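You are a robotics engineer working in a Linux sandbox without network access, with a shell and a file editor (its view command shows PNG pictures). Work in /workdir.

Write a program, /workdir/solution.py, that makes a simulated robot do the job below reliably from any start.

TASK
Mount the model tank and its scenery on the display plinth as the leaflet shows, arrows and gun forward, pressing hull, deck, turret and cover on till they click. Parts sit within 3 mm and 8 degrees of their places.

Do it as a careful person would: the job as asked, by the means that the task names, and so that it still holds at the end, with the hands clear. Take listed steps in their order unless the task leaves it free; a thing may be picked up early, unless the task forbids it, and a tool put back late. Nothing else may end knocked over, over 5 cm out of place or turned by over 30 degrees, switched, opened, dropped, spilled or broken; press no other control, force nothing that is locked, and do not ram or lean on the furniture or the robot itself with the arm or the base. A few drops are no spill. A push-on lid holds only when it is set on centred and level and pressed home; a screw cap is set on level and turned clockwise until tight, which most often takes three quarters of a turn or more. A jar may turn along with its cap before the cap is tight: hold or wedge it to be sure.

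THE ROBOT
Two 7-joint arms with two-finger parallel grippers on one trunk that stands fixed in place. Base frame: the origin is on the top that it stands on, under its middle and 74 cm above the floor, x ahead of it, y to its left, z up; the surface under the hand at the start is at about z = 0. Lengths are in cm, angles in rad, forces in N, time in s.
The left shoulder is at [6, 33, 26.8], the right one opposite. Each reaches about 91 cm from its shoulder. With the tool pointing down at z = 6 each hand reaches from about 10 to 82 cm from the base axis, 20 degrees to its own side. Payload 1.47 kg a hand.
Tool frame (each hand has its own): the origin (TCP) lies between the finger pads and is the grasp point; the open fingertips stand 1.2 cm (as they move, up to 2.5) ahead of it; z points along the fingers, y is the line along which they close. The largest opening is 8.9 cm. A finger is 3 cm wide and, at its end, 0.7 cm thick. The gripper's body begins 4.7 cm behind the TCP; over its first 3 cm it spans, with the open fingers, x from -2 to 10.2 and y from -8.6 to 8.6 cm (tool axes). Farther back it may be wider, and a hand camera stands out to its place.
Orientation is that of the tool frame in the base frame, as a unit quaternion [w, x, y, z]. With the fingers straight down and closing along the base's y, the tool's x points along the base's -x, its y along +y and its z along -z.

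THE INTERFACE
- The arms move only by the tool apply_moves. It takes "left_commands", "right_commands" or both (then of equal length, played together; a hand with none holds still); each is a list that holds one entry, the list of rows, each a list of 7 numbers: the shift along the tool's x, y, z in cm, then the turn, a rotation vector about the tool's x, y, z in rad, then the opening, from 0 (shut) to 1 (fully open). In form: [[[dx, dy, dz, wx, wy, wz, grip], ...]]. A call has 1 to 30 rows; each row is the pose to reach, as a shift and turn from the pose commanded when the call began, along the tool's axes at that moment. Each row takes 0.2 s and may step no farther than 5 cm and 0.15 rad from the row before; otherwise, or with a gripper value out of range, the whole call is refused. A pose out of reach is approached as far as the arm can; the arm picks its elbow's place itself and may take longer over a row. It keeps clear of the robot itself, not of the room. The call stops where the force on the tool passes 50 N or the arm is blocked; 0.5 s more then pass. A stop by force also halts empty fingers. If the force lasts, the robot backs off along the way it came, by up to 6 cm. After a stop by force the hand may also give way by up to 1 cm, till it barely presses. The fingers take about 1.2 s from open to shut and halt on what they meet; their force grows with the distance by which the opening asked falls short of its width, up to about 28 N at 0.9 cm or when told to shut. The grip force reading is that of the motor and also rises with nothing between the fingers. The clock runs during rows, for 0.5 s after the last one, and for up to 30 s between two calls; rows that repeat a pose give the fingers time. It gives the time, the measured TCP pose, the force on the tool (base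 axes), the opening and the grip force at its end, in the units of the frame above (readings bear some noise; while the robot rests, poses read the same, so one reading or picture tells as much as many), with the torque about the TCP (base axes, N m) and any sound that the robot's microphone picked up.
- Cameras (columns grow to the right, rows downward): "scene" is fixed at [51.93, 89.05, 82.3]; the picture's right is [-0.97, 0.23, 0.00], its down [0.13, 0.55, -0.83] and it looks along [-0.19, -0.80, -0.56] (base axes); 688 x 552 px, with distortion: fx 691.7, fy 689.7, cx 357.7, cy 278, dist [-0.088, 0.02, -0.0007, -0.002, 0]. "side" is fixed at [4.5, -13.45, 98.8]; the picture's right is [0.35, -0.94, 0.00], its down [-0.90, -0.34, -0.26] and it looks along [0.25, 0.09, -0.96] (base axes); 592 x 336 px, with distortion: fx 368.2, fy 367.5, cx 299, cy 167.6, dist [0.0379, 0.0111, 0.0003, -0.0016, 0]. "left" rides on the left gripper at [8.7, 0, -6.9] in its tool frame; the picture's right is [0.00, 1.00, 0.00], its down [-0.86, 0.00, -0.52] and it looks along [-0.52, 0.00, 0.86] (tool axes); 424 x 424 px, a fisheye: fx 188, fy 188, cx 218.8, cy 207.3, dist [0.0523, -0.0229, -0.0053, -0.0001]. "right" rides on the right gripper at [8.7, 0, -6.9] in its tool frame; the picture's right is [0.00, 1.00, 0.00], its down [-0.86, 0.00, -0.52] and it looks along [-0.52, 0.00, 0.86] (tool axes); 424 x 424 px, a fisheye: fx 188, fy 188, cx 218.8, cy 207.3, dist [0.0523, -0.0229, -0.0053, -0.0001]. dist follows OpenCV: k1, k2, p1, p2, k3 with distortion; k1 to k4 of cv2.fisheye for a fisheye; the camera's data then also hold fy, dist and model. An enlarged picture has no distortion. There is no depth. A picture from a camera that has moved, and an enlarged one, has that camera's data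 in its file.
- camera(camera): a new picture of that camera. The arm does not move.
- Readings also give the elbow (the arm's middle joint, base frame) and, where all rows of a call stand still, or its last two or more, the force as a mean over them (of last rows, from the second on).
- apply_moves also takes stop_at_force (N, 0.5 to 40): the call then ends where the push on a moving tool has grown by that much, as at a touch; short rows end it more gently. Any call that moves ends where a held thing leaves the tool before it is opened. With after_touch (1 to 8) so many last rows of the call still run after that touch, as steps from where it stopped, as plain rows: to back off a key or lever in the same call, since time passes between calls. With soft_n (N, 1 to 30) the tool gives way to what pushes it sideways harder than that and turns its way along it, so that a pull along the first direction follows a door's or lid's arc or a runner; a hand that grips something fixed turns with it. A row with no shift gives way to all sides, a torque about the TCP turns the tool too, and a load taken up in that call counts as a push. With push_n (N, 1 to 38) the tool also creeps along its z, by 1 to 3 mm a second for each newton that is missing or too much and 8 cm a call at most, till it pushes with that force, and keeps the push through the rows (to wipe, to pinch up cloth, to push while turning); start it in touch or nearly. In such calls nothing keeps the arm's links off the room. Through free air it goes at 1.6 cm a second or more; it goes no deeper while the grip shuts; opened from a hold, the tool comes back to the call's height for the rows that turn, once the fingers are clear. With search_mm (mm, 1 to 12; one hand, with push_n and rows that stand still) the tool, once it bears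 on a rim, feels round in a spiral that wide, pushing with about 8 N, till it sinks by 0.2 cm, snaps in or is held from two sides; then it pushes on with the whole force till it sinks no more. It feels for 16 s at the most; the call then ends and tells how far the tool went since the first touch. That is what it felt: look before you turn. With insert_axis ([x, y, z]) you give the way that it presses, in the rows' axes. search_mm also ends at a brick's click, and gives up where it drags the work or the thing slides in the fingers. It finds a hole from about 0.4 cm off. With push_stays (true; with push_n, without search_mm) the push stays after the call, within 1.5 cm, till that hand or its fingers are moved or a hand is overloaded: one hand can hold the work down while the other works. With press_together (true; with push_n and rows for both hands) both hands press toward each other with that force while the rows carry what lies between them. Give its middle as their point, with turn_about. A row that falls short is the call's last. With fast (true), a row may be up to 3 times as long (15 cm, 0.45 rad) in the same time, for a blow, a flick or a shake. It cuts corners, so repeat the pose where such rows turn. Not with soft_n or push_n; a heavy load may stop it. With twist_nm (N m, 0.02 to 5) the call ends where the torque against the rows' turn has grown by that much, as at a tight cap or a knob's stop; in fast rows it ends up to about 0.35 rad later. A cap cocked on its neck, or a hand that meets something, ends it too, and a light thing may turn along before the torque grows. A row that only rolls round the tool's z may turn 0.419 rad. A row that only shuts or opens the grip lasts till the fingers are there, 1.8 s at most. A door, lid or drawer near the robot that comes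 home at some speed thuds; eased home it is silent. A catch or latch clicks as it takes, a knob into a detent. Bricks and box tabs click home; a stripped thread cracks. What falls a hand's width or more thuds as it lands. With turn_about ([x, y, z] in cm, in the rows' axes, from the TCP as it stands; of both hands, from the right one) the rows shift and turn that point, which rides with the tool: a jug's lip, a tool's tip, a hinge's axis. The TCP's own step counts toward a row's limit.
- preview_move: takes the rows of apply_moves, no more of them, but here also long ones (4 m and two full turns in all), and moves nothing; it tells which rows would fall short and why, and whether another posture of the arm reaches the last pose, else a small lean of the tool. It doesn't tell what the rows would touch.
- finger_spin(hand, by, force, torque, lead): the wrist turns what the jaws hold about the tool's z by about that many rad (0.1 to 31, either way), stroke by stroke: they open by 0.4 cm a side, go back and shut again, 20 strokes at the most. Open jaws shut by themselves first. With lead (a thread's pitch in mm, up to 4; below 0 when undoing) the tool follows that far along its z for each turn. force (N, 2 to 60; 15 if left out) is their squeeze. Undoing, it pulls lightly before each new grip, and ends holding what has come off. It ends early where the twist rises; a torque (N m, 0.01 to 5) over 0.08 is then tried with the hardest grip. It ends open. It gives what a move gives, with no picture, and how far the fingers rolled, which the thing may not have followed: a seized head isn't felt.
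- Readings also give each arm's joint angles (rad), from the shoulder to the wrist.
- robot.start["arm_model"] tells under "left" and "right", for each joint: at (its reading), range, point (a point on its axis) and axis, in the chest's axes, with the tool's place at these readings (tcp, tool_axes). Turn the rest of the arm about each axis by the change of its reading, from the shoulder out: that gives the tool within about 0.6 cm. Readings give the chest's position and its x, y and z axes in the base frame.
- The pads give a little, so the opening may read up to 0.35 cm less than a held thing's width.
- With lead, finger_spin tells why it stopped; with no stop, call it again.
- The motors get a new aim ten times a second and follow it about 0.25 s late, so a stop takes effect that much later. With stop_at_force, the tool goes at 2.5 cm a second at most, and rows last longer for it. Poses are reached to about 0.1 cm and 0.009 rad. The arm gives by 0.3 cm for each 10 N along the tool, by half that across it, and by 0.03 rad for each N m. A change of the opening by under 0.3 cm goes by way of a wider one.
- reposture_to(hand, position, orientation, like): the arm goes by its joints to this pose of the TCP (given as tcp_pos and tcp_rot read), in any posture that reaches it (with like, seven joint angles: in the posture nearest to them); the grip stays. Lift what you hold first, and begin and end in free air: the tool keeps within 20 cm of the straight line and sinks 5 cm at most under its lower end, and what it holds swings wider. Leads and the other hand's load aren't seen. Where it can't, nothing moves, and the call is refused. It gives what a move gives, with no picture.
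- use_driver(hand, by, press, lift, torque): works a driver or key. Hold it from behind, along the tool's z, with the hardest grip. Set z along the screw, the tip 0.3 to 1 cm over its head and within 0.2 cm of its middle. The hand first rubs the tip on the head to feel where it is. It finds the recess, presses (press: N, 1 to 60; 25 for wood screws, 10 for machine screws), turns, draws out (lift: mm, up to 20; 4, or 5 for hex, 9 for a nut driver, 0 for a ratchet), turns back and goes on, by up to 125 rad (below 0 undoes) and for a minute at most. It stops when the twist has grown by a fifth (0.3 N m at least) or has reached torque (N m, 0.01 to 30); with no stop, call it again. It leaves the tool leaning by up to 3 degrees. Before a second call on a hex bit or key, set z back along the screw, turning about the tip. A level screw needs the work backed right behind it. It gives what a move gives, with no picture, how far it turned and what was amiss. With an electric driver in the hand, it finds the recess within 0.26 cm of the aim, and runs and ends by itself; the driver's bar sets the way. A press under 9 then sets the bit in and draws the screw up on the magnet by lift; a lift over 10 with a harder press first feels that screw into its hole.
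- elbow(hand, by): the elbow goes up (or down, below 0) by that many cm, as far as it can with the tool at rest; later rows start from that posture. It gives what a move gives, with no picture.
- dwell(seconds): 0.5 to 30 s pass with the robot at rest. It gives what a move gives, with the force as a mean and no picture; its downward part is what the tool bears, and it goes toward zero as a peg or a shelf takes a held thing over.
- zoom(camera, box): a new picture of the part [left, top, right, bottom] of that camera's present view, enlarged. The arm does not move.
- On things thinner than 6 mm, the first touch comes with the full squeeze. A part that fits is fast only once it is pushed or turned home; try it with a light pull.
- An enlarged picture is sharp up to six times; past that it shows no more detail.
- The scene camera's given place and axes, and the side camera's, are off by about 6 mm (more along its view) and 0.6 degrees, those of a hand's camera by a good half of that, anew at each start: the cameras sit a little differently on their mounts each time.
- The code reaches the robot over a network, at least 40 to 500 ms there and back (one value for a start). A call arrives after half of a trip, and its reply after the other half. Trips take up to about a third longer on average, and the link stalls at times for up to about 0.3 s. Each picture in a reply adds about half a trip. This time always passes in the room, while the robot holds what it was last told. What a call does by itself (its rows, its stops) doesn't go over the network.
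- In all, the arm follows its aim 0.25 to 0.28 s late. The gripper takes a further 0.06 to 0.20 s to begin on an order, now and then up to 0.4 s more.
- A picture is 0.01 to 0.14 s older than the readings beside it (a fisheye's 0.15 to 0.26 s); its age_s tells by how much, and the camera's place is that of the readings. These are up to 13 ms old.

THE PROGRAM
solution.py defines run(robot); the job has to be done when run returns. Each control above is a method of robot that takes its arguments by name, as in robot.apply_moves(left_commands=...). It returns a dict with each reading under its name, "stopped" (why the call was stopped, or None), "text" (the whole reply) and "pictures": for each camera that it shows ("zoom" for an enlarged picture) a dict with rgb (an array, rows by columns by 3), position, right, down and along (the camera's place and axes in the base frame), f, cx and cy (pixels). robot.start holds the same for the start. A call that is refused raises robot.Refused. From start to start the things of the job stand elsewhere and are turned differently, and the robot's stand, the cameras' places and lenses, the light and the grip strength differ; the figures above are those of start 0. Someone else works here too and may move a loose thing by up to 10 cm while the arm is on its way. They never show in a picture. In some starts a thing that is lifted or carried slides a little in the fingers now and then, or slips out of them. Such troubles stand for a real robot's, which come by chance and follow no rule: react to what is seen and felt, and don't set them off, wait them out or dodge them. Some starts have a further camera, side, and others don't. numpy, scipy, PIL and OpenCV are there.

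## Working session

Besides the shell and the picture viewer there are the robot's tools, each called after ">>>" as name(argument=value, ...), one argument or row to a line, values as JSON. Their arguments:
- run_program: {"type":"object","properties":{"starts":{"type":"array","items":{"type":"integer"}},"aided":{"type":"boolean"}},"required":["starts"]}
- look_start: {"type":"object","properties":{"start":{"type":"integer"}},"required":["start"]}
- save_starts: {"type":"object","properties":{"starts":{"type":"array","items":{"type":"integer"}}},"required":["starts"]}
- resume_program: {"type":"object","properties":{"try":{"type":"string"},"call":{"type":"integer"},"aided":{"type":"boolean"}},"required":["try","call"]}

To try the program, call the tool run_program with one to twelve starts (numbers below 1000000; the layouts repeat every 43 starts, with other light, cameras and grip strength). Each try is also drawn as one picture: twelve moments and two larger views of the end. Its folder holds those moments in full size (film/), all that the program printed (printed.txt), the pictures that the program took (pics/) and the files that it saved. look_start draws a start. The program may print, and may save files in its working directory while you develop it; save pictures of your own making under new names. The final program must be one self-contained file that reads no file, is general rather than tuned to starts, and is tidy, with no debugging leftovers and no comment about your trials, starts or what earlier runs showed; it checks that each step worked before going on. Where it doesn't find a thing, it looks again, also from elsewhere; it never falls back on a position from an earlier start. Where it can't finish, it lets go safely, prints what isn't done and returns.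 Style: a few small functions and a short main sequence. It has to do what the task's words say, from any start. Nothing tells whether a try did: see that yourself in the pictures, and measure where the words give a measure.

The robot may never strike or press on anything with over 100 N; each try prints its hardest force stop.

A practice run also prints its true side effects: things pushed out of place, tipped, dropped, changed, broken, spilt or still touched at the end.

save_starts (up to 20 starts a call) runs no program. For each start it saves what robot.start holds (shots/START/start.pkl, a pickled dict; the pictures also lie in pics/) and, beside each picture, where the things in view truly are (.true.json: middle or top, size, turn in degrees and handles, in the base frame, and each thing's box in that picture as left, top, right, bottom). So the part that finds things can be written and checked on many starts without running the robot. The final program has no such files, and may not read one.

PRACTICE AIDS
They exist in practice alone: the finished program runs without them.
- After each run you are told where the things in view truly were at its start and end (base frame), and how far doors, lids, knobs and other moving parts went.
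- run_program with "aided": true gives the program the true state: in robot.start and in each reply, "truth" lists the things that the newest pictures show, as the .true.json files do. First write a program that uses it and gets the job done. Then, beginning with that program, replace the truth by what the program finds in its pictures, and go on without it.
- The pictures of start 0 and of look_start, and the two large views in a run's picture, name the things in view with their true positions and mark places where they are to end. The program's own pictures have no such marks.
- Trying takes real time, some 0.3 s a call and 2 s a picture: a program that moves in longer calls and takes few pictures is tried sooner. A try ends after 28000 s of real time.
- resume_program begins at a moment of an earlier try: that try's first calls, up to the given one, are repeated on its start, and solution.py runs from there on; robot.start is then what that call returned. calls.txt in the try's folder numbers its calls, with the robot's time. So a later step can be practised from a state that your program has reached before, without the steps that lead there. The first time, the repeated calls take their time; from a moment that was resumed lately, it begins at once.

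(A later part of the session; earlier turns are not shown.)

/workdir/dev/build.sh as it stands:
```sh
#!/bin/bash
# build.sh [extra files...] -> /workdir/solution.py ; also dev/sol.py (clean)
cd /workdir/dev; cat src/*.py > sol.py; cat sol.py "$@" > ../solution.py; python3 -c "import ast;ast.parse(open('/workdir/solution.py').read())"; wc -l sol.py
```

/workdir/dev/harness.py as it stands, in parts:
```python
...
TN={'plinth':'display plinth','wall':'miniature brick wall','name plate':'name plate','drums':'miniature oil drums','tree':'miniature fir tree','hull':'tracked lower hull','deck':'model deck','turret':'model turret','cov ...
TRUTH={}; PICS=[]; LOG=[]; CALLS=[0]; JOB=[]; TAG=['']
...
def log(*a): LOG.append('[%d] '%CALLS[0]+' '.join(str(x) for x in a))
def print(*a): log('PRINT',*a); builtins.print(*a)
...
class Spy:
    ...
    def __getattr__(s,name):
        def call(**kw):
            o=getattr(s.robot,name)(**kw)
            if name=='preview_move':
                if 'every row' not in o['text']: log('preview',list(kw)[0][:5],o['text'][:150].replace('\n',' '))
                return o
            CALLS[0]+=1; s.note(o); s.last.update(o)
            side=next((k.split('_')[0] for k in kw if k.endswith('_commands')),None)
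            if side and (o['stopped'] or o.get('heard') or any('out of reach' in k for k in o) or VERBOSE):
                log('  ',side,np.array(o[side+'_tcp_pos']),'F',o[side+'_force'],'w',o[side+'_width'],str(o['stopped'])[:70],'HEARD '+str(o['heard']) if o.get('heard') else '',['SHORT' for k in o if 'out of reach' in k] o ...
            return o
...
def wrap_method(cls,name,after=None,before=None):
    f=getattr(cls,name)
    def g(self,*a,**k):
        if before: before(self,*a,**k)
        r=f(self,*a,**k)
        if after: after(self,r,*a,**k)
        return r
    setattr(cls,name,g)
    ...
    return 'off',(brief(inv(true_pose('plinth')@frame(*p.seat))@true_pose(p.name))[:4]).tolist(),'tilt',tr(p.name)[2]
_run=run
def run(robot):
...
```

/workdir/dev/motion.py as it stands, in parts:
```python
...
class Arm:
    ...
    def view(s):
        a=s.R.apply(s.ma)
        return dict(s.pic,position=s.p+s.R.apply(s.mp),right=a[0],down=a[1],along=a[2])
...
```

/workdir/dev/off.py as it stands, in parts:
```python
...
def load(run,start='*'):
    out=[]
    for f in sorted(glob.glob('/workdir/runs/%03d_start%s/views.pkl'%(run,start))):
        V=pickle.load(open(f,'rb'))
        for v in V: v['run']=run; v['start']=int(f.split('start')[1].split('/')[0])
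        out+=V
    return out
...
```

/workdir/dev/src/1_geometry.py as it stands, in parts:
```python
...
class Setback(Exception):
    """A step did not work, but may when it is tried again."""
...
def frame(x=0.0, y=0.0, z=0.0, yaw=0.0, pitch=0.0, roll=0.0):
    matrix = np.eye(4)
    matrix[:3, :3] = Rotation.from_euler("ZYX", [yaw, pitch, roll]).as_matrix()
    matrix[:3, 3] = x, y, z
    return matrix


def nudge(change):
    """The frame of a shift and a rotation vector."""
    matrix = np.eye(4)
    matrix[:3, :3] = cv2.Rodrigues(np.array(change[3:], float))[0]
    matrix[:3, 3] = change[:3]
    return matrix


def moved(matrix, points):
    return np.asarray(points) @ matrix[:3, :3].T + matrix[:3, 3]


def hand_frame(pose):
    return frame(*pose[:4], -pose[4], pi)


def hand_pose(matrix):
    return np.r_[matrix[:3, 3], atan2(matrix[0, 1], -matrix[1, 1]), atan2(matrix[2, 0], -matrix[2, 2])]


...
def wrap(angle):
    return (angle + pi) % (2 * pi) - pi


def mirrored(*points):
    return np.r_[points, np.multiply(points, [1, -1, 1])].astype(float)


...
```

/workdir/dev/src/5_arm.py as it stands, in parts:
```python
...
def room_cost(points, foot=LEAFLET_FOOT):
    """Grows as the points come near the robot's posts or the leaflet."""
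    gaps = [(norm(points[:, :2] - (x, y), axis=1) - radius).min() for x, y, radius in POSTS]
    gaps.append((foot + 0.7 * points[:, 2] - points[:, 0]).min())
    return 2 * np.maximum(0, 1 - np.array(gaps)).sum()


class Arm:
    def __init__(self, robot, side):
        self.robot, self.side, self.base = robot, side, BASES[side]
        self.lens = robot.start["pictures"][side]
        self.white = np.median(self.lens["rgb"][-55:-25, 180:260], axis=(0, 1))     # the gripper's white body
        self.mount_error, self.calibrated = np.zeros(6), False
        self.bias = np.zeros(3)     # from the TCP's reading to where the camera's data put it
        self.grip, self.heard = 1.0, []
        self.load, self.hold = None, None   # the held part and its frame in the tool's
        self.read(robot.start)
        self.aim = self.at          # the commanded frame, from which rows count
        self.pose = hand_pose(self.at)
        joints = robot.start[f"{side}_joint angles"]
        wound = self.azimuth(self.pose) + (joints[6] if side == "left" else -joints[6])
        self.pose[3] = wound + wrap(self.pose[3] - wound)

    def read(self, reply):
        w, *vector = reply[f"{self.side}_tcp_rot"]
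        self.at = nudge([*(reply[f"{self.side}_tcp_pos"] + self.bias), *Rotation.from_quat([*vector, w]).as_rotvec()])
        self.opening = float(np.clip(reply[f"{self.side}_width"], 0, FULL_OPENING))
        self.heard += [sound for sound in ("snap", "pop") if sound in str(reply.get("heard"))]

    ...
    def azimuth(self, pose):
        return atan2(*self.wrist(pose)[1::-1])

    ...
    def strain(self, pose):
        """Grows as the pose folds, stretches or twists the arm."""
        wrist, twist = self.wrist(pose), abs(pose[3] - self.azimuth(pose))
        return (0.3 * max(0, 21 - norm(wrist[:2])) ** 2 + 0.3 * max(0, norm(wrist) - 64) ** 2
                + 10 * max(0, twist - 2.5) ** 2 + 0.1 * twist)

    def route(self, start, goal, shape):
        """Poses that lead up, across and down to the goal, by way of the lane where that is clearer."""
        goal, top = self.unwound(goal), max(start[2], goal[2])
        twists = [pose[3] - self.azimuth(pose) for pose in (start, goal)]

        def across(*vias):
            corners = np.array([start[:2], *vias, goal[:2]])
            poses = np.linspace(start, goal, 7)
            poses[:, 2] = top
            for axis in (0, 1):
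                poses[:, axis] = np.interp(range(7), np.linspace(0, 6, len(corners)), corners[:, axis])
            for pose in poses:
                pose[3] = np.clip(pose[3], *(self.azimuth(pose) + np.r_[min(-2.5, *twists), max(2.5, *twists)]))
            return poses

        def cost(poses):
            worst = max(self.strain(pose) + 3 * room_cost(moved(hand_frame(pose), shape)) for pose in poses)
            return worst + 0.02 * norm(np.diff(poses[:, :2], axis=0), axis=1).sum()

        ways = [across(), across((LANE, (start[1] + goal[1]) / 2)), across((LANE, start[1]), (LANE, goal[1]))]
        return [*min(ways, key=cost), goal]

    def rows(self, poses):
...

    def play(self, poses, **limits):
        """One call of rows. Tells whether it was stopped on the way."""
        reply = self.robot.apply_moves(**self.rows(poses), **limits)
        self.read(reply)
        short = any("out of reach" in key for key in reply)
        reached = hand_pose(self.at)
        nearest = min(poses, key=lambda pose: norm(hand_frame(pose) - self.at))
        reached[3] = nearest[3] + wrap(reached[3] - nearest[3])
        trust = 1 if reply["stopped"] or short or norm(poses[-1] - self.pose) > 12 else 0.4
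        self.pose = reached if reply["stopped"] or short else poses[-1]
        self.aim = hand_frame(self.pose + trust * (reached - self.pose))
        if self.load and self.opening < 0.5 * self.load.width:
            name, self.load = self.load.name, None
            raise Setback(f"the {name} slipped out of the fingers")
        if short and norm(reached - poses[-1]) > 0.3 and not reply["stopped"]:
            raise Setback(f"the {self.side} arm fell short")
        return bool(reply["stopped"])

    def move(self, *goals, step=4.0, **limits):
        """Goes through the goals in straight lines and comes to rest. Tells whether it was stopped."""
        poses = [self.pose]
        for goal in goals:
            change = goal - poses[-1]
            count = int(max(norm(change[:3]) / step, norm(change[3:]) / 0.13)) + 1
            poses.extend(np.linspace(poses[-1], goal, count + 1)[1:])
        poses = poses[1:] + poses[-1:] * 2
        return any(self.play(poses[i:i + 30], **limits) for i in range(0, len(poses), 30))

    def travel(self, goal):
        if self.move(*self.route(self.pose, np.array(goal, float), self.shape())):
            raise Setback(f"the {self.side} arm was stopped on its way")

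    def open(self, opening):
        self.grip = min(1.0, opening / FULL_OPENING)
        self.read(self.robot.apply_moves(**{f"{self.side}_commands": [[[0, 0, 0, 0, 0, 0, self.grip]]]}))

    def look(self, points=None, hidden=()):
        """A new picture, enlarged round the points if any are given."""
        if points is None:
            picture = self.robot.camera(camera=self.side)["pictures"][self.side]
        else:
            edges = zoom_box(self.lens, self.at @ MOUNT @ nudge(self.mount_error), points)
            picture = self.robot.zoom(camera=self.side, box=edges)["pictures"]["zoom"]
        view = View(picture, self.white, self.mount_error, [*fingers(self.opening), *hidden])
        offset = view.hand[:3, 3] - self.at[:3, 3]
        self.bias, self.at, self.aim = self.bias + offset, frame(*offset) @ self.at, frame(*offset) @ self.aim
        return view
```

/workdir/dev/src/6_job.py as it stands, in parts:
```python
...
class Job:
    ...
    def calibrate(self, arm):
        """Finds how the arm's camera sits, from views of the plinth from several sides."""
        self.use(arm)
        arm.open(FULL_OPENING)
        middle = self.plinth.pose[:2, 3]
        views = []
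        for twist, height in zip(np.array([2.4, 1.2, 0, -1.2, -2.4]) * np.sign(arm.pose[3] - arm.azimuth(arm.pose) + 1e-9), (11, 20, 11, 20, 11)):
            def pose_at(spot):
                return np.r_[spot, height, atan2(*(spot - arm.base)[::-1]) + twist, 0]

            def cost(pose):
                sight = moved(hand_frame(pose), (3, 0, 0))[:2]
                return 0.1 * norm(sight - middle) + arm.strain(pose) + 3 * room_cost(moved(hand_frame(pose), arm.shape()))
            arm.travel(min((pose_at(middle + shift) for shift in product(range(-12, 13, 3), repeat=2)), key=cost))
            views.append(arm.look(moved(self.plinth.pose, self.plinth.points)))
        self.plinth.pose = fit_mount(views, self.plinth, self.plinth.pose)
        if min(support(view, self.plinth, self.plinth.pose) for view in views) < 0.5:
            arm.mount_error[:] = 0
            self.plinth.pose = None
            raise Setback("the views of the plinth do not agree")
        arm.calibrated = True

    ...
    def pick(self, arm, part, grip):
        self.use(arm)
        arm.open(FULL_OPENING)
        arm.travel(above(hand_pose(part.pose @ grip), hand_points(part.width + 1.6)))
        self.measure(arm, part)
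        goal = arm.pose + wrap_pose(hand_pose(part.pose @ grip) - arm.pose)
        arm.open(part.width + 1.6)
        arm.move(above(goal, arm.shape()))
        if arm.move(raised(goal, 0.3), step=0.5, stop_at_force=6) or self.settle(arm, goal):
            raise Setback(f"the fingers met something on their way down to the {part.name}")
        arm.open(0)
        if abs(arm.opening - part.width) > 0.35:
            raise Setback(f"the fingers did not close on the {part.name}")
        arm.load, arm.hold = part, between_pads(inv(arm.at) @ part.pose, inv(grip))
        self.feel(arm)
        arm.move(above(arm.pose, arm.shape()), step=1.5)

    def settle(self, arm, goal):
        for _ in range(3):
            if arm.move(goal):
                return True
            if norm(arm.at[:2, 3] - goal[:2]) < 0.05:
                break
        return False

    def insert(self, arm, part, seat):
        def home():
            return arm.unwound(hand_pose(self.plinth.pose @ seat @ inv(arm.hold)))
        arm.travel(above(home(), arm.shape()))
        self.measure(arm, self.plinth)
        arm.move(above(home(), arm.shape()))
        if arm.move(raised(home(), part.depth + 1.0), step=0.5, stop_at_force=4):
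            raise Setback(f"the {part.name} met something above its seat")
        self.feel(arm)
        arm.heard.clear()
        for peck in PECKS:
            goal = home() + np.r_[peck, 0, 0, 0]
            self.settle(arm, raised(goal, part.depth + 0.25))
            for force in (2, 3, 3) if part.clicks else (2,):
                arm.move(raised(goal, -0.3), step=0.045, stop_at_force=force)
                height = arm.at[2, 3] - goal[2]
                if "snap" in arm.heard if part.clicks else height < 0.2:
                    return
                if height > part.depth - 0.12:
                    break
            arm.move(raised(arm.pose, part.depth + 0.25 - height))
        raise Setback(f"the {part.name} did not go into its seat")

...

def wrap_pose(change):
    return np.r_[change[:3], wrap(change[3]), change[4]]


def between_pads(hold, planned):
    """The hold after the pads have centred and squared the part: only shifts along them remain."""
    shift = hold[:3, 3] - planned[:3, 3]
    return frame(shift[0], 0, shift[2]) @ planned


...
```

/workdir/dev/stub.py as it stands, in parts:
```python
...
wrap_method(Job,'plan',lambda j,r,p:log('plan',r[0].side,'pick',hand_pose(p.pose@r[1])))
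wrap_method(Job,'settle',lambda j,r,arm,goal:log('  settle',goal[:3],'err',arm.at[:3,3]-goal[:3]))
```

View /workdir/dev/t.png

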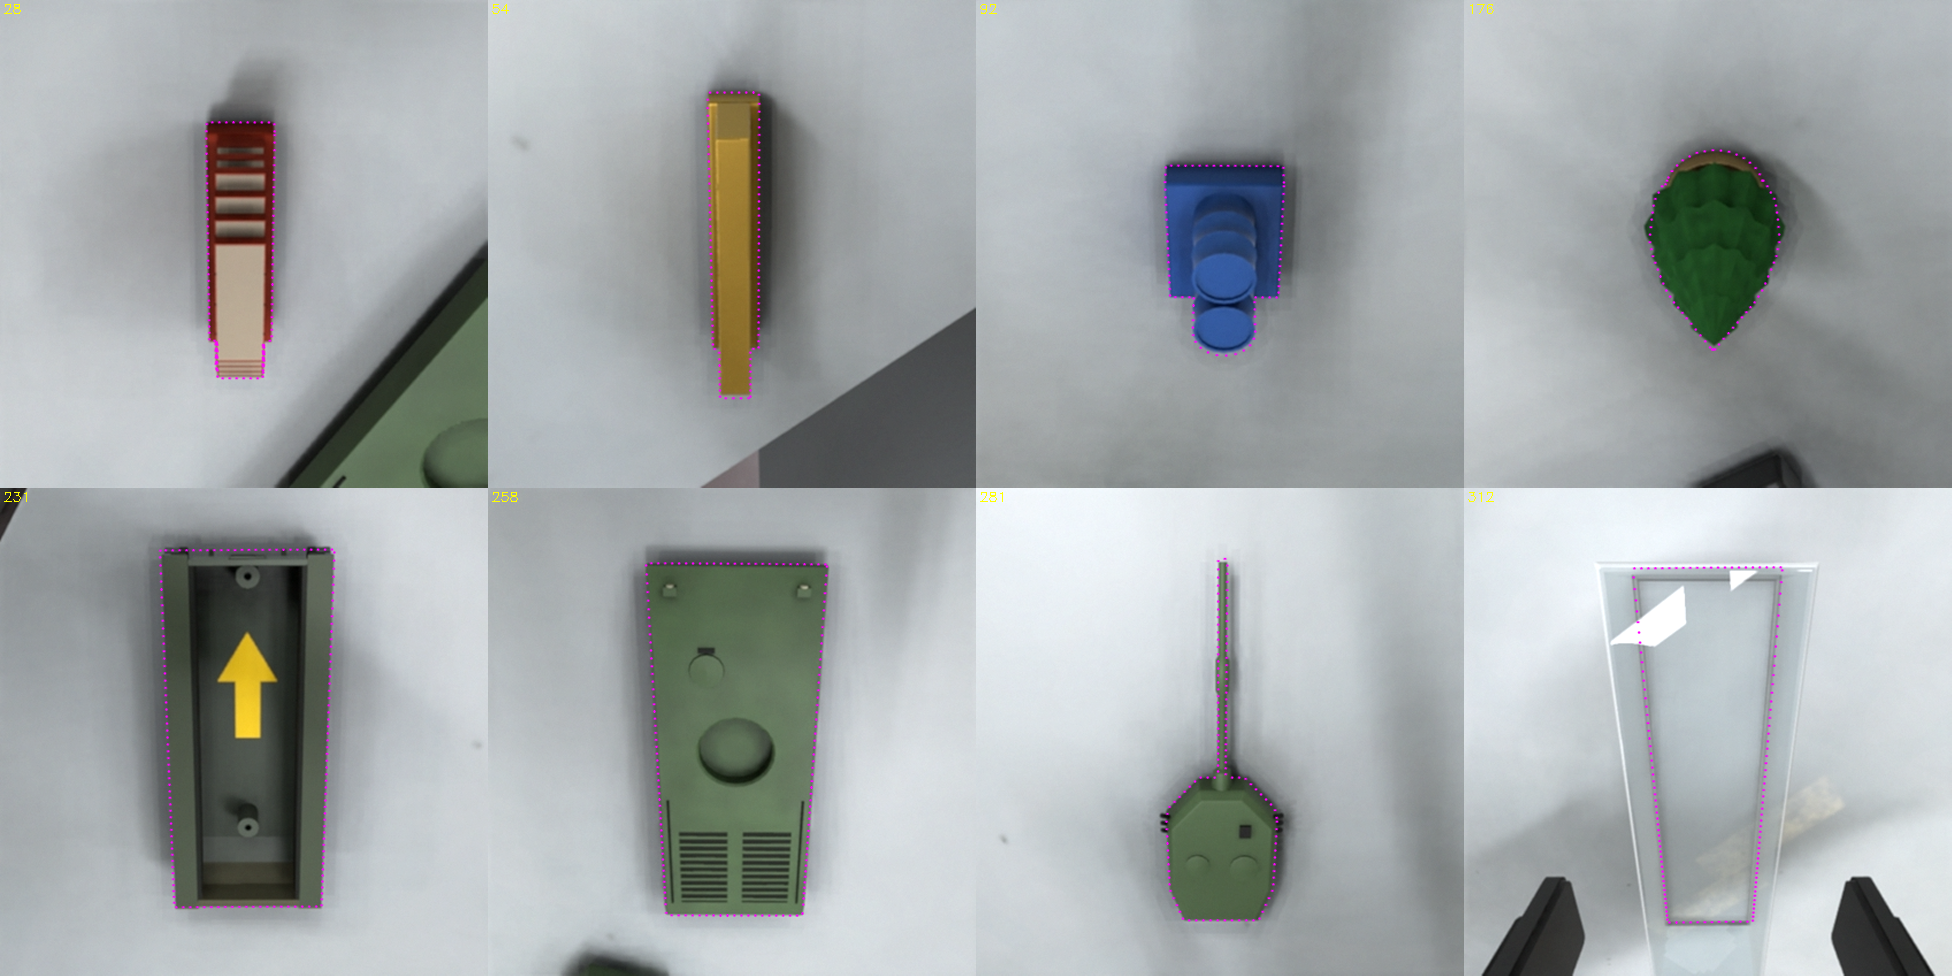

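```bash
cd /workdir/dev; cat > ed.py <<'E'
def sub(path,old,new,count=1):
    path='/workdir/dev/'+path; s=open(path).read(); assert old in s,('missing',path,old[:60]); open(path,'w').write(s.replace(old,new) if count==0 else s.replace(old,new,count))
def between(path,a,b,new):
    path='/workdir/dev/'+path; s=open(path).read(); i=s.index(a); j=s.index(b,i+1) if b else len(s); open(path,'w').write(s[:i]+new+s[j:])
E
python3 - <<'E'
from ed import *
between('src/5_arm.py','    def play(','    def move(','''    def play(self, poses, **limits):
        """One call of rows. Tells whether it was stopped on the way."""
        reply = self.robot.apply_moves(**self.rows(poses), **limits)
        self.read(reply)
        self.track(min(poses, key=lambda pose: norm(hand_frame(pose) - self.at)) if reply["stopped"] else poses[-1])
        if self.load and self.opening < 0.5 * self.load.width:
            name, self.load = self.load.name, None
            raise Setback(f"the {name} slipped out of the fingers")
        if not reply["stopped"] and norm(self.pose - poses[-1]) > 0.5:
            raise Setback(f"the {self.side} arm fell short")
        return bool(reply["stopped"])

    def track(self, expected):
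        """Updates the commanded frame, weighing where it should be against where the hand has landed."""
        miss = difference(hand_pose(self.at), expected)
        astray = norm(miss[:3]) > 0.3 or norm(miss[3:]) > 0.02
        self.doubt += astray + (0.003 * norm(expected - self.pose)) ** 2 + 0.012 ** 2
        trust = self.doubt / (self.doubt + 0.05 ** 2)
        self.doubt *= 1 - trust
        self.aim = hand_frame(expected) @ nudge(trust * change_of(inv(hand_frame(expected)) @ self.at))
        self.pose = expected + miss * astray

''')
sub('src/5_arm.py',"        self.bias = np.zeros(3)     #","        self.bias = np.eye(4)       #")
sub('src/5_arm.py',"        self.pose = hand_pose(self.at)\n","        self.doubt = 0.01           # its variance\n        self.pose = hand_pose(self.at)\n")
sub('src/5_arm.py','''nudge([*(reply[f"{self.side}_tcp_pos"] + self.bias), *Rotation.from_quat([*vector, w]).as_rotvec()])''','''nudge([*reply[f"{self.side}_tcp_pos"], *Rotation.from_quat([*vector, w]).as_rotvec()]) @ self.bias''')
between('src/5_arm.py',"        offset = view.hand","        return view",'''        offset = nudge(change_of(inv(self.at) @ view.hand))
        self.bias, self.at, self.aim = self.bias @ offset, self.at @ offset, self.aim @ offset
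''')
sub('src/1_geometry.py','def moved(','''def change_of(matrix):
    return np.r_[matrix[:3, 3], Rotation.from_matrix(matrix[:3, :3]).as_rotvec()]


def moved(''')
sub('src/1_geometry.py','def mirrored(','''def difference(pose, other):
    return np.r_[pose[:3] - other[:3], wrap(pose[3:] - other[3:])]


def mirrored(''')
between('src/6_job.py','def wrap_pose','def between_pads','')
sub('src/6_job.py','wrap_pose(hand_pose(part.pose @ grip) - arm.pose)','difference(hand_pose(part.pose @ grip), arm.pose)')
between('src/6_job.py','        middle = self.plinth.pose','        self.plinth.pose = fit_mount','''        middle, views = self.plinth.pose[:2, 3], []
        for twist, *place in SIGHTS[::1 if arm.pose[3] > arm.azimuth(arm.pose) else -1]:
            yaw = atan2(*(middle - arm.base)[::-1]) + twist
            arm.travel(arm.easy_near(np.r_[moved(frame(*middle, 0, yaw), place), yaw, 0]))
            views.append(arm.look(moved(self.plinth.pose, self.plinth.points)))
''')
sub('src/6_job.py','PECKS =','''SIGHTS = [(2.3, -2, 0, 10), (0.8, -4, 8, 14), (0.8, -4, -8, 14), (0, -1, 0, 10), (-0.8, -4, 8, 14), (-2.3, -2, 0, 10)]
PECKS =''')
sub('src/5_arm.py','    def route(','''    def easy_near(self, pose):
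        """The pose, shifted as little as it takes to make it easy and clear of the room."""
        def cost(shift):
            trial = pose + shift
            return 0.2 * norm(shift) + self.strain(trial) + 3 * room_cost(moved(hand_frame(trial), shape))

        shape = self.shape()
        return pose + min(((x, y, 0, 0, 0) for x, y in product(range(-21, 22, 3), repeat=2)), key=cost)

    def route(''')
between('src/6_job.py','    def settle(','    def insert(','')
sub('src/6_job.py','self.settle(arm, goal)','arm.move(goal)')
sub('src/6_job.py','self.settle(arm, raised','arm.move(raised')
between('stub.py',"wrap_method(Job,'settle'",None,'''del PECKS[9:]
''')
sub('harness.py',"_run=run",'''HELD={}
def after_play(arm,r,poses,**k):
    if arm.load and TN[arm.load.name] in TRUTH:
        t=TRUTH[TN[arm.load.name]]; p=np.r_[moved(inv(arm.at),t['centre']),t['tilt']]
        old=HELD.get(id(arm.load))
        if old is None or old[1]!=GRASPS[0] or abs(p-old[0])[:3].max()>.17 or abs(p-old[0])[3]>1:
            if old is not None and old[1]==GRASPS[0]: log('SLID',arm.load.name,(p-old[0]).round(2),'hand tilt %.2f'%arm.pose[4],'z %.1f'%arm.pose[2],'tilt',t['tilt'])
            HELD[id(arm.load)]=(p,GRASPS[0])
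    if r and 'stop_at_force' in k: log('   touch',(arm.at[:3,3]-poses[-1][:3]).round(2),k['stop_at_force'],'F',arm.robot.last[arm.side+'_force'],arm.heard)
GRASPS=[0]
def after_open(arm,r,w):
    if w==0:
        GRASPS[0]+=1
        for q in JOB[0].kit:
            t=TRUTH.get(TN[q.name])
            if t: HELD[id(q)]=(np.r_[moved(inv(arm.at),t['centre']),t['tilt']],GRASPS[0])
wrap_method(Arm,'play',after_play); wrap_method(Arm,'open',after_open)
_run=run''')
sub('harness.py',"(o['stopped'] or o.get('heard') or","(o['stopped'] and 'force on the tool changed' not in o['stopped'] or o.get('heard') and 'snap' not in o['heard'] or")
E
./build.sh harness.py stub.py
```

```text
608 sol.py
```

>>> run_program(
  starts=[1,2,3,8],
  aided=true,
)

```text
start 1: the program ran to its end; ended at 523 s after 289 calls; force stops 0; side effects: none; picture: runs/027_start1/film.png
truly, at the start (base frame, cm): display plinth middle [15.2, -11.3, 1.2], turned 155.0 degrees; miniature brick wall middle [42.4, -27.4, 1.2], turned -60.0 degrees; name plate middle [46.4, -36.4, 1.0], turned -130.0 degrees; miniature fir tree middle [29.2, -8.9, 2.1], turned 65.0 degrees; miniature oil drums middle [30.8, -1.8, 0.9], turned 91.0 degrees; tracked lower hull middle [24.6, -32.4, 0.9], turned 32.0 degrees; model deck middle [37.1, -25.6, 0.5], turned 87.0 degrees; model turret middle [42.8, -13.0, 0.7], turned -113.0 degrees; clear display cover middle [29.2, 21.3, 2.9], turned 143.0 degrees; display case leaflet middle [62.4, -10.9, 13.3], turned -92.0 degrees; toy tank carton middle [67.0, 29.1, 15.0], turned -92.0 degrees
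truly, at the end (base frame, cm): display plinth middle [15.2, -11.3, 1.2], turned 155.0 degrees; miniature brick wall middle [20.9, -15.9, 2.5], turned -25.0 degrees; name plate middle [46.3, -38.6, 0.4], turned -134.0 degrees; miniature fir tree middle [7.3, -9.0, 3.4], turned 96.0 degrees; miniature oil drums middle [8.5, -6.7, 2.2], turned -25.0 degrees; tracked lower hull middle [14.4, -10.9, 2.7], turned 155.0 degrees; model deck middle [14.4, -11.0, 3.8], turned 154.0 degrees; model turret middle [17.2, -12.3, 4.6], turned 154.0 degrees; clear display cover middle [15.9, -10.9, 4.6], turned 154.0 degrees; toy tank chassis middle [28.5, 62.5, 3.0], turned -90.0 degrees; toy turret middle [27.0, 45.1, 1.0], turned -95.0 degrees; turret roof middle [36.6, 45.1, 0.8], turned -84.0 degrees; commander figure middle [45.0, 46.0, 1.7], turned -90.0 degrees
the name plate slipped out of the fingers
the drums did not go into its seat
the cover did not go into its seat

start 2: the program ran to its end; ended at 266 s after 155 calls; force stops 0; side effects: none; picture: runs/027_start2/film.png
truly, at the start (base frame, cm): display plinth middle [19.4, -0.6, 1.2], turned -179.0 degrees; miniature brick wall middle [10.5, -21.1, 1.2], turned 31.0 degrees; name plate middle [42.6, -13.5, 1.0], turned 53.0 degrees; miniature fir tree middle [50.0, -14.1, 2.1], turned 50.0 degrees; miniature oil drums middle [37.1, -14.3, 0.9], turned -108.0 degrees; tracked lower hull middle [22.8, -22.6, 0.9], turned 94.0 degrees; model deck middle [37.5, -22.7, 0.5], turned -86.0 degrees; model turret middle [28.6, -11.7, 0.7], turned -30.0 degrees; clear display cover middle [30.8, 21.2, 2.9], turned -67.0 degrees; toy tank carton middle [67.0, 29.1, 15.0], turned -92.0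 degrees; display case leaflet middle [64.7, -13.3, 13.3], turned -90.0 degrees; toy tank carton middle [67.0, 29.5, 5.0], turned -89.0 degrees
truly, at the end (base frame, cm): display plinth middle [19.4, -0.6, 1.2], turned -179.0 degrees; miniature brick wall middle [10.5, -21.1, 1.2], turned 31.0 degrees; name plate middle [42.6, -13.5, 1.0], turned 53.0 degrees; miniature fir tree middle [50.0, -14.1, 2.1], turned 50.0 degrees; miniature oil drums middle [37.1, -14.3, 0.9], turned -108.0 degrees; tracked lower hull middle [22.8, -22.6, 0.9], turned 94.0 degrees; model deck middle [37.5, -22.7, 0.5], turned -86.0 degrees; model turret middle [28.6, -11.7, 0.7], turned -30.0 degrees; clear display cover middle [30.8, 21.2, 2.9], turned -67.0 degrees
the views of the plinth do not agree
the left arm fell short
the left arm fell short
the left arm fell short
the left arm fell short
the left arm fell short
the left arm fell short
the left arm fell short
the left arm fell short
the left arm fell short
the left arm fell short
the left arm fell short
the left arm fell short
the left arm fell short
the left arm fell short
the left arm fell short
the left arm fell short
the left arm fell short
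the left arm fell short
the left arm fell short
the left arm fell short
the left arm fell short
the left arm fell short
the left arm fell short
CRASH

start 3: the program ran to its end; ended at 635 s after 353 calls; force stops 0; side effects: none; picture: runs/027_start3/film.png
truly, at the start (base frame, cm): display plinth middle [18.0, -11.3, 1.2], turned 54.0 degrees; miniature brick wall middle [40.2, -36.6, 1.2], turned 9.0 degrees; name plate middle [35.9, 14.4, 1.0], turned 114.0 degrees; miniature fir tree middle [34.3, -3.7, 2.1], turned 149.0 degrees; miniature oil drums middle [36.3, -30.4, 0.9], turned 63.0 degrees; tracked lower hull middle [20.2, -29.2, 0.9], turned -102.0 degrees; model deck middle [32.9, -13.5, 0.5], turned 120.0 degrees; model turret middle [44.3, -18.9, 0.7], turned 92.0 degrees; clear display cover middle [19.4, 18.0, 2.9], turned 86.0 degrees; display case leaflet middle [58.3, -7.1, 13.3], turned -92.0 degrees; toy tank carton middle [62.0, 29.1, 15.0], turned -92.0 degrees; toy tank carton middle [62.0, 29.5, 5.0], turned -89.0 degrees
truly, at the end (base frame, cm): display plinth middle [18.0, -11.3, 1.2], turned 54.0 degrees; miniature brick wall middle [12.3, -16.1, 2.5], turned 54.0 degrees; name plate middle [15.3, -18.0, 2.3], turned 54.0 degrees; miniature fir tree middle [21.7, -4.0, 3.4], turned -126.0 degrees; miniature oil drums middle [23.7, -5.6, 2.2], turned 54.0 degrees; tracked lower hull middle [18.4, -10.7, 2.7], turned 54.0 degrees; model deck middle [18.4, -10.7, 3.8], turned 54.0 degrees; model turret middle [16.6, -13.2, 4.6], turned 54.0 degrees; clear display cover middle [18.0, -11.3, 3.9], turned 54.0 degrees; toy tank chassis middle [23.5, 62.5, 3.0], turned -90.0 degrees; toy turret middle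 [22.0, 45.1, 1.0], turned -95.0 degrees; turret roof middle [31.6, 45.1, 0.8], turned -84.0 degrees; commander figure middle [40.0, 46.0, 1.7], turned -90.0 degrees; wheel rest middle [22.0, 84.0, 0.9], turned -90.0 degrees; front axle with wheels middle [22.0, 86.6, 2.1], turned -90.0 degrees; toy tank leaflet middle [58.9, 65.5, 13.3], turned -90.0 degrees
the wall slipped out of the fingers
the wall did not go into its seat
the turret slipped out of the fingers
the cover slipped out of the fingers

start 8: the program ran to its end; ended at 500 s after 304 calls; force stops 0; side effects: none; picture: runs/027_start8/film.png
truly, at the start (base frame, cm): display plinth middle [27.2, -6.6, 1.2], turned -97.0 degrees; miniature brick wall middle [45.6, 15.1, 1.2], turned -115.0 degrees; name plate middle [43.7, 5.4, 1.0], turned 83.0 degrees; miniature fir tree middle [34.2, 16.3, 2.1], turned -7.0 degrees; miniature oil drums middle [50.4, 4.9, 0.9], turned 111.0 degrees; tracked lower hull middle [34.4, -22.9, 0.9], turned -15.0 degrees; model deck middle [38.7, -9.1, 0.5], turned 61.0 degrees; model turret middle [39.6, -34.0, 0.7], turned 30.0 degrees; clear display cover middle [30.0, 9.1, 2.9], turned 4.0 degrees; toy tank carton middle [67.0, 29.1, 15.0], turned -92.0 degrees; toy tank carton middle [67.0, 29.5, 5.0], turned -89.0 degrees; display case leaflet middle [64.2, -9.9, 13.3], turned -91.0 degrees; commander figure middle [45.0, 46.0, 1.7], turned -90.0 degrees; turret roof middle [36.5, 45.1, 0.8], turned -84.0 degrees; toy turret middle [27.0, 45.1, 1.0], turned -95.0 degrees
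truly, at the end (base frame, cm): display plinth middle [27.1, -6.4, 1.2], turned -97.0 degrees; miniature brick wall middle [29.7, 0.6, 2.5], turned -97.0 degrees; name plate middle [26.2, 0.6, 2.3], turned 83.0 degrees; miniature fir tree middle [33.3, -12.6, 0.8], turned -157.0 degrees; miniature oil drums middle [24.8, -14.2, 2.2], turned 83.0 degrees; tracked lower hull middle [27.0, -7.2, 2.7], turned -97.0 degrees; model deck middle [27.0, -7.2, 3.8], turned -97.0 degrees; model turret middle [27.4, -4.2, 4.6], turned -97.0 degrees; clear display cover middle [27.1, -6.4, 3.9], turned 83.0 degrees; toy tank chassis middle [28.5, 62.5, 3.0], turned -90.0 degrees; toy turret middle [27.0, 45.1, 1.0], turned -95.0 degrees; turret roof middle [36.5, 45.1, 0.8], turned -84.0 degrees; wheel rest middle [27.0, 84.0, 0.9], turned -90.0 degrees; commander figure middle [45.0, 46.0, 1.7], turned -90.0 degrees; front axle with wheels middle [27.0, 86.6, 2.1], turned -90.0 degrees
the name plate did not go into its seat
the drums did not go into its seat
the tree did not go into its seat
```

```bash
cd /workdir; cat > dev/lg.py <<'E'
import sys,glob,re
# compact log view: lg.py run [starts] ; env V=1 for more
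import os
pat=os.environ.get('P','SLID|PRINT|CRASH|Error|MOVED|GAVE|preview|HEARD|stopped|SHORT|END|calibrated|recover|WARN')
for st in (sys.argv[2:] or ['*']):
  for f in sorted(glob.glob('/workdir/runs/%03d_start%s/log.txt'%(int(sys.argv[1]),st)),key=lambda f:int(f.split('start')[1].split('/')[0])):
    L=open(f).read().split('\n'); cur=None; n={}
    for l in L:
        if '=====' in l: cur=l.split('===== ')[1].split(' t ')[0][-5:]
        if ' touch ' in l: n[cur]=n.get(cur,0)+1
    print('##',f.split('/')[-2],'touches',' '.join('%s:%d'%x for x in n.items()))
    for l in L:
        if re.search(pat,l): print('  ',re.sub(' +',' ',l)[:int(os.environ.get('W',170))])
E
python3 dev/lg.py 27
```

```text
## 027_start1 touches wall:8 drums:9 tree:3 hull:1 deck:1 urret:1 cover:9
   [22] calibrated right [ 0.02 -0.052 -0.699 -0. 0.003 0.002] [ 15.21 -11.19 0. 155.11 0. 0. ] ([15.2, -11.3, 1.2], 155.0, 0, [0.0, 2.4]) bias [[ 1. 0.001 -0.003 -0.028]
   [81] right [ 46.25 -36.39 10.69] F [0.5, -0.2, -0.5] w 0.02 stopped in row 7 (right hand): the held thing left the tool; the comma 
   [81] PRINT the name plate slipped out of the fingers
   [84] recover name plate ([46.3, -38.6, 0.4], -134.0, 96, [-0.1, 0.9])
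   [129] PRINT the drums did not go into its seat
   [130] MOVED miniature oil drums [8.5, -6.6, 2.9] -25.0 -> [8.4, -6.7, 2.2] -24.0 0
   [131] GAVE UP drums ('off', [-0.03, 0.05, 0.0, -179.0], 'tilt', 0)
   [163] preview right right hand would fall short: row 9 (row 9: joint 4, 7 at its end (1 is at the shoulder); short by 4.0 cm and 0.0 rad; another posture of the arm reach
   [276] PRINT the cover did not go into its seat
   [277] MOVED clear display cover [15.6, -11.3, 5.0] 155.0 -> [15.7, -11.1, 4.7] 155.0 5
   [278] MOVED clear display cover [15.7, -11.1, 4.7] 155.0 -> [15.9, -10.9, 4.6] 154.0 8
   [278] GAVE UP cover ('off', [-0.47, -0.66, 0.0, -1.0], 'tilt', 8)
   [280] END real 574 cpu 3 pics 53
## 027_start2 touches 
   [21] PRINT the views of the plinth do not agree
   [24] recover wall ([10.5, -21.1, 1.2], 31.0, 0, [0.0, 2.3])
   [41] calibrated right [-0.006 0.074 0.123 -0.004 -0.004 0.005] [ 19.51 -0.56 0. -179.58 0. 0. ] ([19.4, -0.6, 1.2], -179.0, 0, [0.0, 2.4]) bias [[ 1. 0.002 0.002 -0.02 ]
   [59] calibrated left [-0.158 0.154 0.142 0.001 0.005 0.003] [ 19.39 -0.52 0. -179.54 0. 0. ] ([19.4, -0.6, 1.2], -179.0, 0, [0.0, 2.4]) bias [[ 1. 0.002 -0.001 0.121]
   [62] left [ 11.76 -18.48 10.02] F [1.0, -0.2, 0.1] w 8.88 None ['SHORT']
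   [62] PRINT the left arm fell short
   [65] recover wall ([10.5, -21.1, 1.2], 31.0, 0, [0.0, 2.3])
   [66] left [ 11.86 -18.62 11.64] F [-0.6, -0.2, 0.3] w 8.88 None ['SHORT']
   [66] PRINT the left arm fell short
   [69] recover wall ([10.5, -21.1, 1.2], 31.0, 0, [0.0, 2.3])
   [70] left [ 11.87 -18.6 11.61] F [0.2, -0.6, 0.1] w 8.88 None ['SHORT']
   [70] PRINT the left arm fell short
   [73] recover name plate ([42.6, -13.5, 1.0], 53.0, 0, [0.0, 1.9])
   [74] left [ 11.87 -18.6 11.61] F [-0.1, 0.3, 0.9] w 8.88 None ['SHORT']
   [74] PRINT the left arm fell short
   [77] recover name plate ([42.6, -13.5, 1.0], 53.0, 0, [0.0, 1.9])
   [78] left [ 11.87 -18.6 11.61] F [-0.1, 0.1, -0.2] w 8.88 None ['SHORT']
   [78] PRINT the left arm fell short
   [81] recover name plate ([42.6, -13.5, 1.0], 53.0, 0, [0.0, 1.9])
   [82] left [ 11.87 -18.6 11.61] F [0.1, 0.1, -1.4] w 8.88 None ['SHORT']
   [82] PRINT the left arm fell short
   [85] recover drums ([37.1, -14.3, 0.9], -108.0, 0, [0.0, 1.8])
   [86] left [ 11.87 -18.6 11.61] F [-0.3, -0.3, -0.2] w 8.88 None ['SHORT']
   [86] PRINT the left arm fell short
   [89] recover drums ([37.1, -14.3, 0.9], -108.0, 0, [0.0, 1.8])
   [90] left [ 11.87 -18.6 11.61] F [0.4, -0.6, 0.2] w 8.88 None ['SHORT']
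   [90] PRINT the left arm fell short
   [93] recover drums ([37.1, -14.3, 0.9], -108.0, 0, [0.0, 1.8])
   [94] left [ 11.87 -18.6 11.61] F [-0.8, 0.1, -0.3] w 8.88 None ['SHORT']
   [94] PRINT the left arm fell short
   [97] recover tree ([50.0, -14.1, 2.1], 50.0, 0, [0.0, 4.2])
   [98] left [ 11.87 -18.6 11.61] F [0.1, -0.2, -0.1] w 8.88 None ['SHORT']
   [98] PRINT the left arm fell short
   [101] recover tree ([50.0, -14.1, 2.1], 50.0, 0, [0.0, 4.2])
   [102] left [ 11.87 -18.6 11.61] F [0.9, -0.2, -0.3] w 8.88 None ['SHORT']
   [102] PRINT the left arm fell short
   [105] recover tree ([50.0, -14.1, 2.1], 50.0, 0, [0.0, 4.2])
   [106] left [ 11.87 -18.6 11.61] F [0.9, 0.0, 0.2] w 8.88 None ['SHORT']
   [106] PRINT the left arm fell short
   [109] recover hull ([22.8, -22.6, 0.9], 94.0, 0, [0.0, 1.8])
   [110] left [ 11.87 -18.6 11.61] F [1.3, 0.5, 0.6] w 8.88 None ['SHORT']
   [110] PRINT the left arm fell short
   [113] recover hull ([22.8, -22.6, 0.9], 94.0, 0, [0.0, 1.8])
   [114] left [ 11.87 -18.6 11.61] F [-0.4, -0.4, -0.1] w 8.88 None ['SHORT']
   [114] PRINT the left arm fell short
   [117] recover hull ([22.8, -22.6, 0.9], 94.0, 0, [0.0, 1.8])
   [118] left [ 11.87 -18.6 11.61] F [0.6, 1.1, 0.8] w 8.88 None ['SHORT']
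   [118] PRINT the left arm fell short
   [121] recover deck ([37.5, -22.7, 0.5], -86.0, 0, [0.0, 1.0])
   [122] left [ 11.87 -18.6 11.61] F [0.0, 0.4, 0.7] w 8.88 None ['SHORT']
   [122] PRINT the left arm fell short
   [125] recover deck ([37.5, -22.7, 0.5], -86.0, 0, [0.0, 1.0])
   [126] left [ 11.87 -18.6 11.61] F [-0.7, 0.3, 0.4] w 8.88 None ['SHORT']
   [126] PRINT the left arm fell short
   [128] left [ 11.87 -18.6 11.61] F [0.4, -0.5, -0.1] w 8.88 None ['SHORT']
   [129] recover deck ([37.5, -22.7, 0.5], -86.0, 0, [0.0, 1.0])
   [130] left [ 11.87 -18.6 11.61] F [0.6, -0.1, -0.1] w 8.88 None ['SHORT']
   [130] PRINT the left arm fell short
   [133] recover turret ([28.6, -11.7, 0.7], -30.0, 0, [0.0, 1.5])
   [134] left [ 11.87 -18.6 11.61] F [0.8, 0.1, 0.2] w 8.88 None ['SHORT']
   [134] PRINT the left arm fell short
   [137] recover turret ([28.6, -11.7, 0.7], -30.0, 0, [0.0, 1.5])
   [138] left [ 11.87 -18.6 11.61] F [-0.2, -0.5, 0.4] w 8.88 None ['SHORT']
   [138] PRINT the left arm fell short
   [141] recover turret ([28.6, -11.7, 0.7], -30.0, 0, [0.0, 1.5])
   [142] left [ 11.87 -18.6 11.61] F [0.2, 0.0, -0.5] w 8.88 None ['SHORT']
   [142] PRINT the left arm fell short
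   [145] recover cover ([30.8, 21.2, 2.9], -67.0, 0, [0.0, 5.8])
   [146] left [ 11.87 -18.6 11.61] F [0.2, 0.5, 0.1] w 8.88 None ['SHORT']
   [146] PRINT the left arm fell short
   [149] recover cover ([30.8, 21.2, 2.9], -67.0, 0, [0.0, 5.8])
   [150] left [ 11.87 -18.6 11.61] F [0.2, 0.9, -0.7] w 8.88 None ['SHORT']
   [150] PRINT the left arm fell short
   [153] recover cover ([30.8, 21.2, 2.9], -67.0, 0, [0.0, 5.8])
   [154] left [ 11.87 -18.6 11.61] F [0.3, -0.2, 0.9] w 8.88 None ['SHORT']
   [154] CRASH Traceback (most recent call last):
   [154] END real 282 cpu 3 pics 47
## 027_start3 touches wall:9 plate:7 drums:2 tree:2 hull:2 deck:4 urret:2 cover:2
   [21] calibrated right [ 0.465 0.259 -0.199 -0.005 -0.007 0.003] [ 18.03 -11.34 0. 53.53 0. 0. ] ([18.0, -11.3, 1.2], 54.0, 0, [0.0, 2.4]) bias [[ 1. -0.002 0. 0.049]
   [37] right [ 28.27 -27.68 11.02] F [0.0, 0.3, -0.8] w 0.0 stopped in row 18 (right hand): the held thing left the tool; the comm 
   [37] PRINT the wall slipped out of the fingers
   [40] recover wall ([31.4, -30.6, 1.2], 84.0, 0, [0.0, 2.3])
   [86] PRINT the wall did not go into its seat
   [87] MOVED miniature brick wall [12.4, -15.9, 3.2] 54.0 -> [12.4, -16.1, 2.5] 54.0 0
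   [88] GAVE UP wall ('off', [-0.03, 0.09, 0.0, 0.0], 'tilt', 0)
   [91] preview left_ left hand would fall short: row 12, 13, 14, 15, 16, 17, 18 (row 12: the arm would meet the other arm; short by 6.3 cm and 0.175 rad; no clear posture 
   [91] preview left_ left hand would fall short: row 12, 13, 14, 15, 16, 17, 18 (row 12: the arm would meet the other arm; short by 6.4 cm and 0.349 rad; another posture o
   [91] preview left_ left hand would fall short: row 11, 12, 13, 14, 15, 16, 17, 18 (row 11: the arm would meet the other arm; short by 2.5 cm and 0.279 rad; no clear post
   [91] preview left_ left hand would fall short: row 11, 12, 13, 14, 15, 16, 17, 18 (row 11: the arm would meet the other arm; short by 3.1 cm and 0.087 rad; another postu
   [184] preview left_ left hand would fall short: row 7, 8, 9, 10, 11, 12, 13, 14, 15, 16, 17, 18 (row 7: the arm would meet the other arm; short by 3.2 cm and 0.105 rad; a
   [184] preview left_ left hand would fall short: row 7, 8, 9, 10, 11, 12 (row 7: the arm would meet the other arm; short by 2.9 cm and 0.017 rad; another posture of the ar
   [184] preview left_ left hand would fall short: row 7 (row 7: the arm would meet the other arm; short by 1.3 cm and 0.035 rad; another posture of the arm reaches the last
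   [184] preview left_ left hand would fall short: row 7, 11, 12, 13, 14, 15, 16, 17, 18 (row 7: the arm would meet the other arm; short by 1.0 cm and 0.0 rad; another postu
   [199] calibrated left [ 0.294 0.033 -0.016 -0.003 -0.005 0.001] [ 18.18 -11.22 0. 53.42 0. 0. ] ([18.0, -11.2, 1.2], 54.0, 0, [0.0, 2.4]) bias [[ 1. -0.001 0.001 -0.135]
   [212] SLID hull [ 0.04 -0.23 0.07 1. ] hand tilt 0.38 z 10.8 tilt 1
   [235] SLID deck [-0.02 0.04 0.19 1. ] hand tilt 0.00 z 10.2 tilt 1
   [266] PRINT the turret slipped out of the fingers
   [269] recover turret ([44.1, -18.8, 0.7], 93.0, 0, [0.0, 1.5])
   [306] right [19.39 18.07 12.51] F [0.3, -0.3, 0.0] w 0.0 stopped in row 7 (right hand): the held thing left the tool; the comma 
   [306] PRINT the cover slipped out of the fingers
   [309] recover cover ([19.3, 18.1, 2.9], 85.0, 0, [0.0, 5.8])
   [334] END real 715 cpu 4 pics 74
## 027_start8 touches wall:2 plate:9 drums:9 tree:9 hull:2 deck:1 urret:1 cover:4
   [21] calibrated right [-0.127 -0.137 0.054 0.005 -0.002 0. ] [ 27.24 -6.56 0. -97.04 0. 0. ] ([27.2, -6.6, 1.2], -97.0, 0, [0.0, 2.4]) bias [[ 1. 0.001 0. -0.044]
   [62] SLID name plate [0. 0.02 0.31 0. ] hand tilt 0.00 z 10.7 tilt 0
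   [93] PRINT the name plate did not go into its seat
   [94] MOVED name plate [26.1, 0.7, 2.8] 83.0 -> [26.2, 0.6, 2.5] 83.0 7
   [95] GAVE UP name plate ('off', [-0.12, -0.07, 0.0, 180.0], 'tilt', 7)
   [140] PRINT the drums did not go into its seat
   [141] MOVED miniature oil drums [24.9, -14.1, 3.0] 83.0 -> [25.0, -14.3, 2.4] 83.0 17
   [142] GAVE UP drums ('off', [-0.09, 0.05, 0.0, 180.0], 'tilt', 17)
   [161] SLID tree [0.01 0.19 0.02 0. ] hand tilt 0.00 z 5.3 tilt 1
   [187] PRINT the tree did not go into its seat
   [188] MOVED miniature fir tree [27.2, -14.6, 4.1] -97.0 -> [28.3, -14.1, 3.5] -74.0 31
   [189] MOVED miniature fir tree [28.3, -14.1, 3.5] -74.0 -> [33.3, -12.6, 0.8] -157.0 99
   [189] GAVE UP tree ('off', [-2.89, 5.49, -1.3, -60.0], 'tilt', 99)
   [210] SLID hull [-0.19 0.07 -0.06 0. ] hand tilt 0.00 z 4.7 tilt 0
   [258] SLID turret [-0.19 -0.02 -0.01 0. ] hand tilt 0.00 z 7.5 tilt 1
   [276] SLID cover [-0.04 0.01 0.21 0. ] hand tilt 0.00 z 12.6 tilt 0
   [279] SLID cover [-0. -0.08 0.36 1. ] hand tilt 0.00 z 8.0 tilt 1
   [287] MOVED name plate [26.2, 0.6, 2.5] 83.0 -> [26.2, 0.5, 2.3] 83.0 0
   [289] MOVED miniature oil drums [24.9, -14.3, 2.4] 83.0 -> [24.9, -14.3, 2.2] 83.0 0
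   [296] END real 571 cpu 3 pics 54
```

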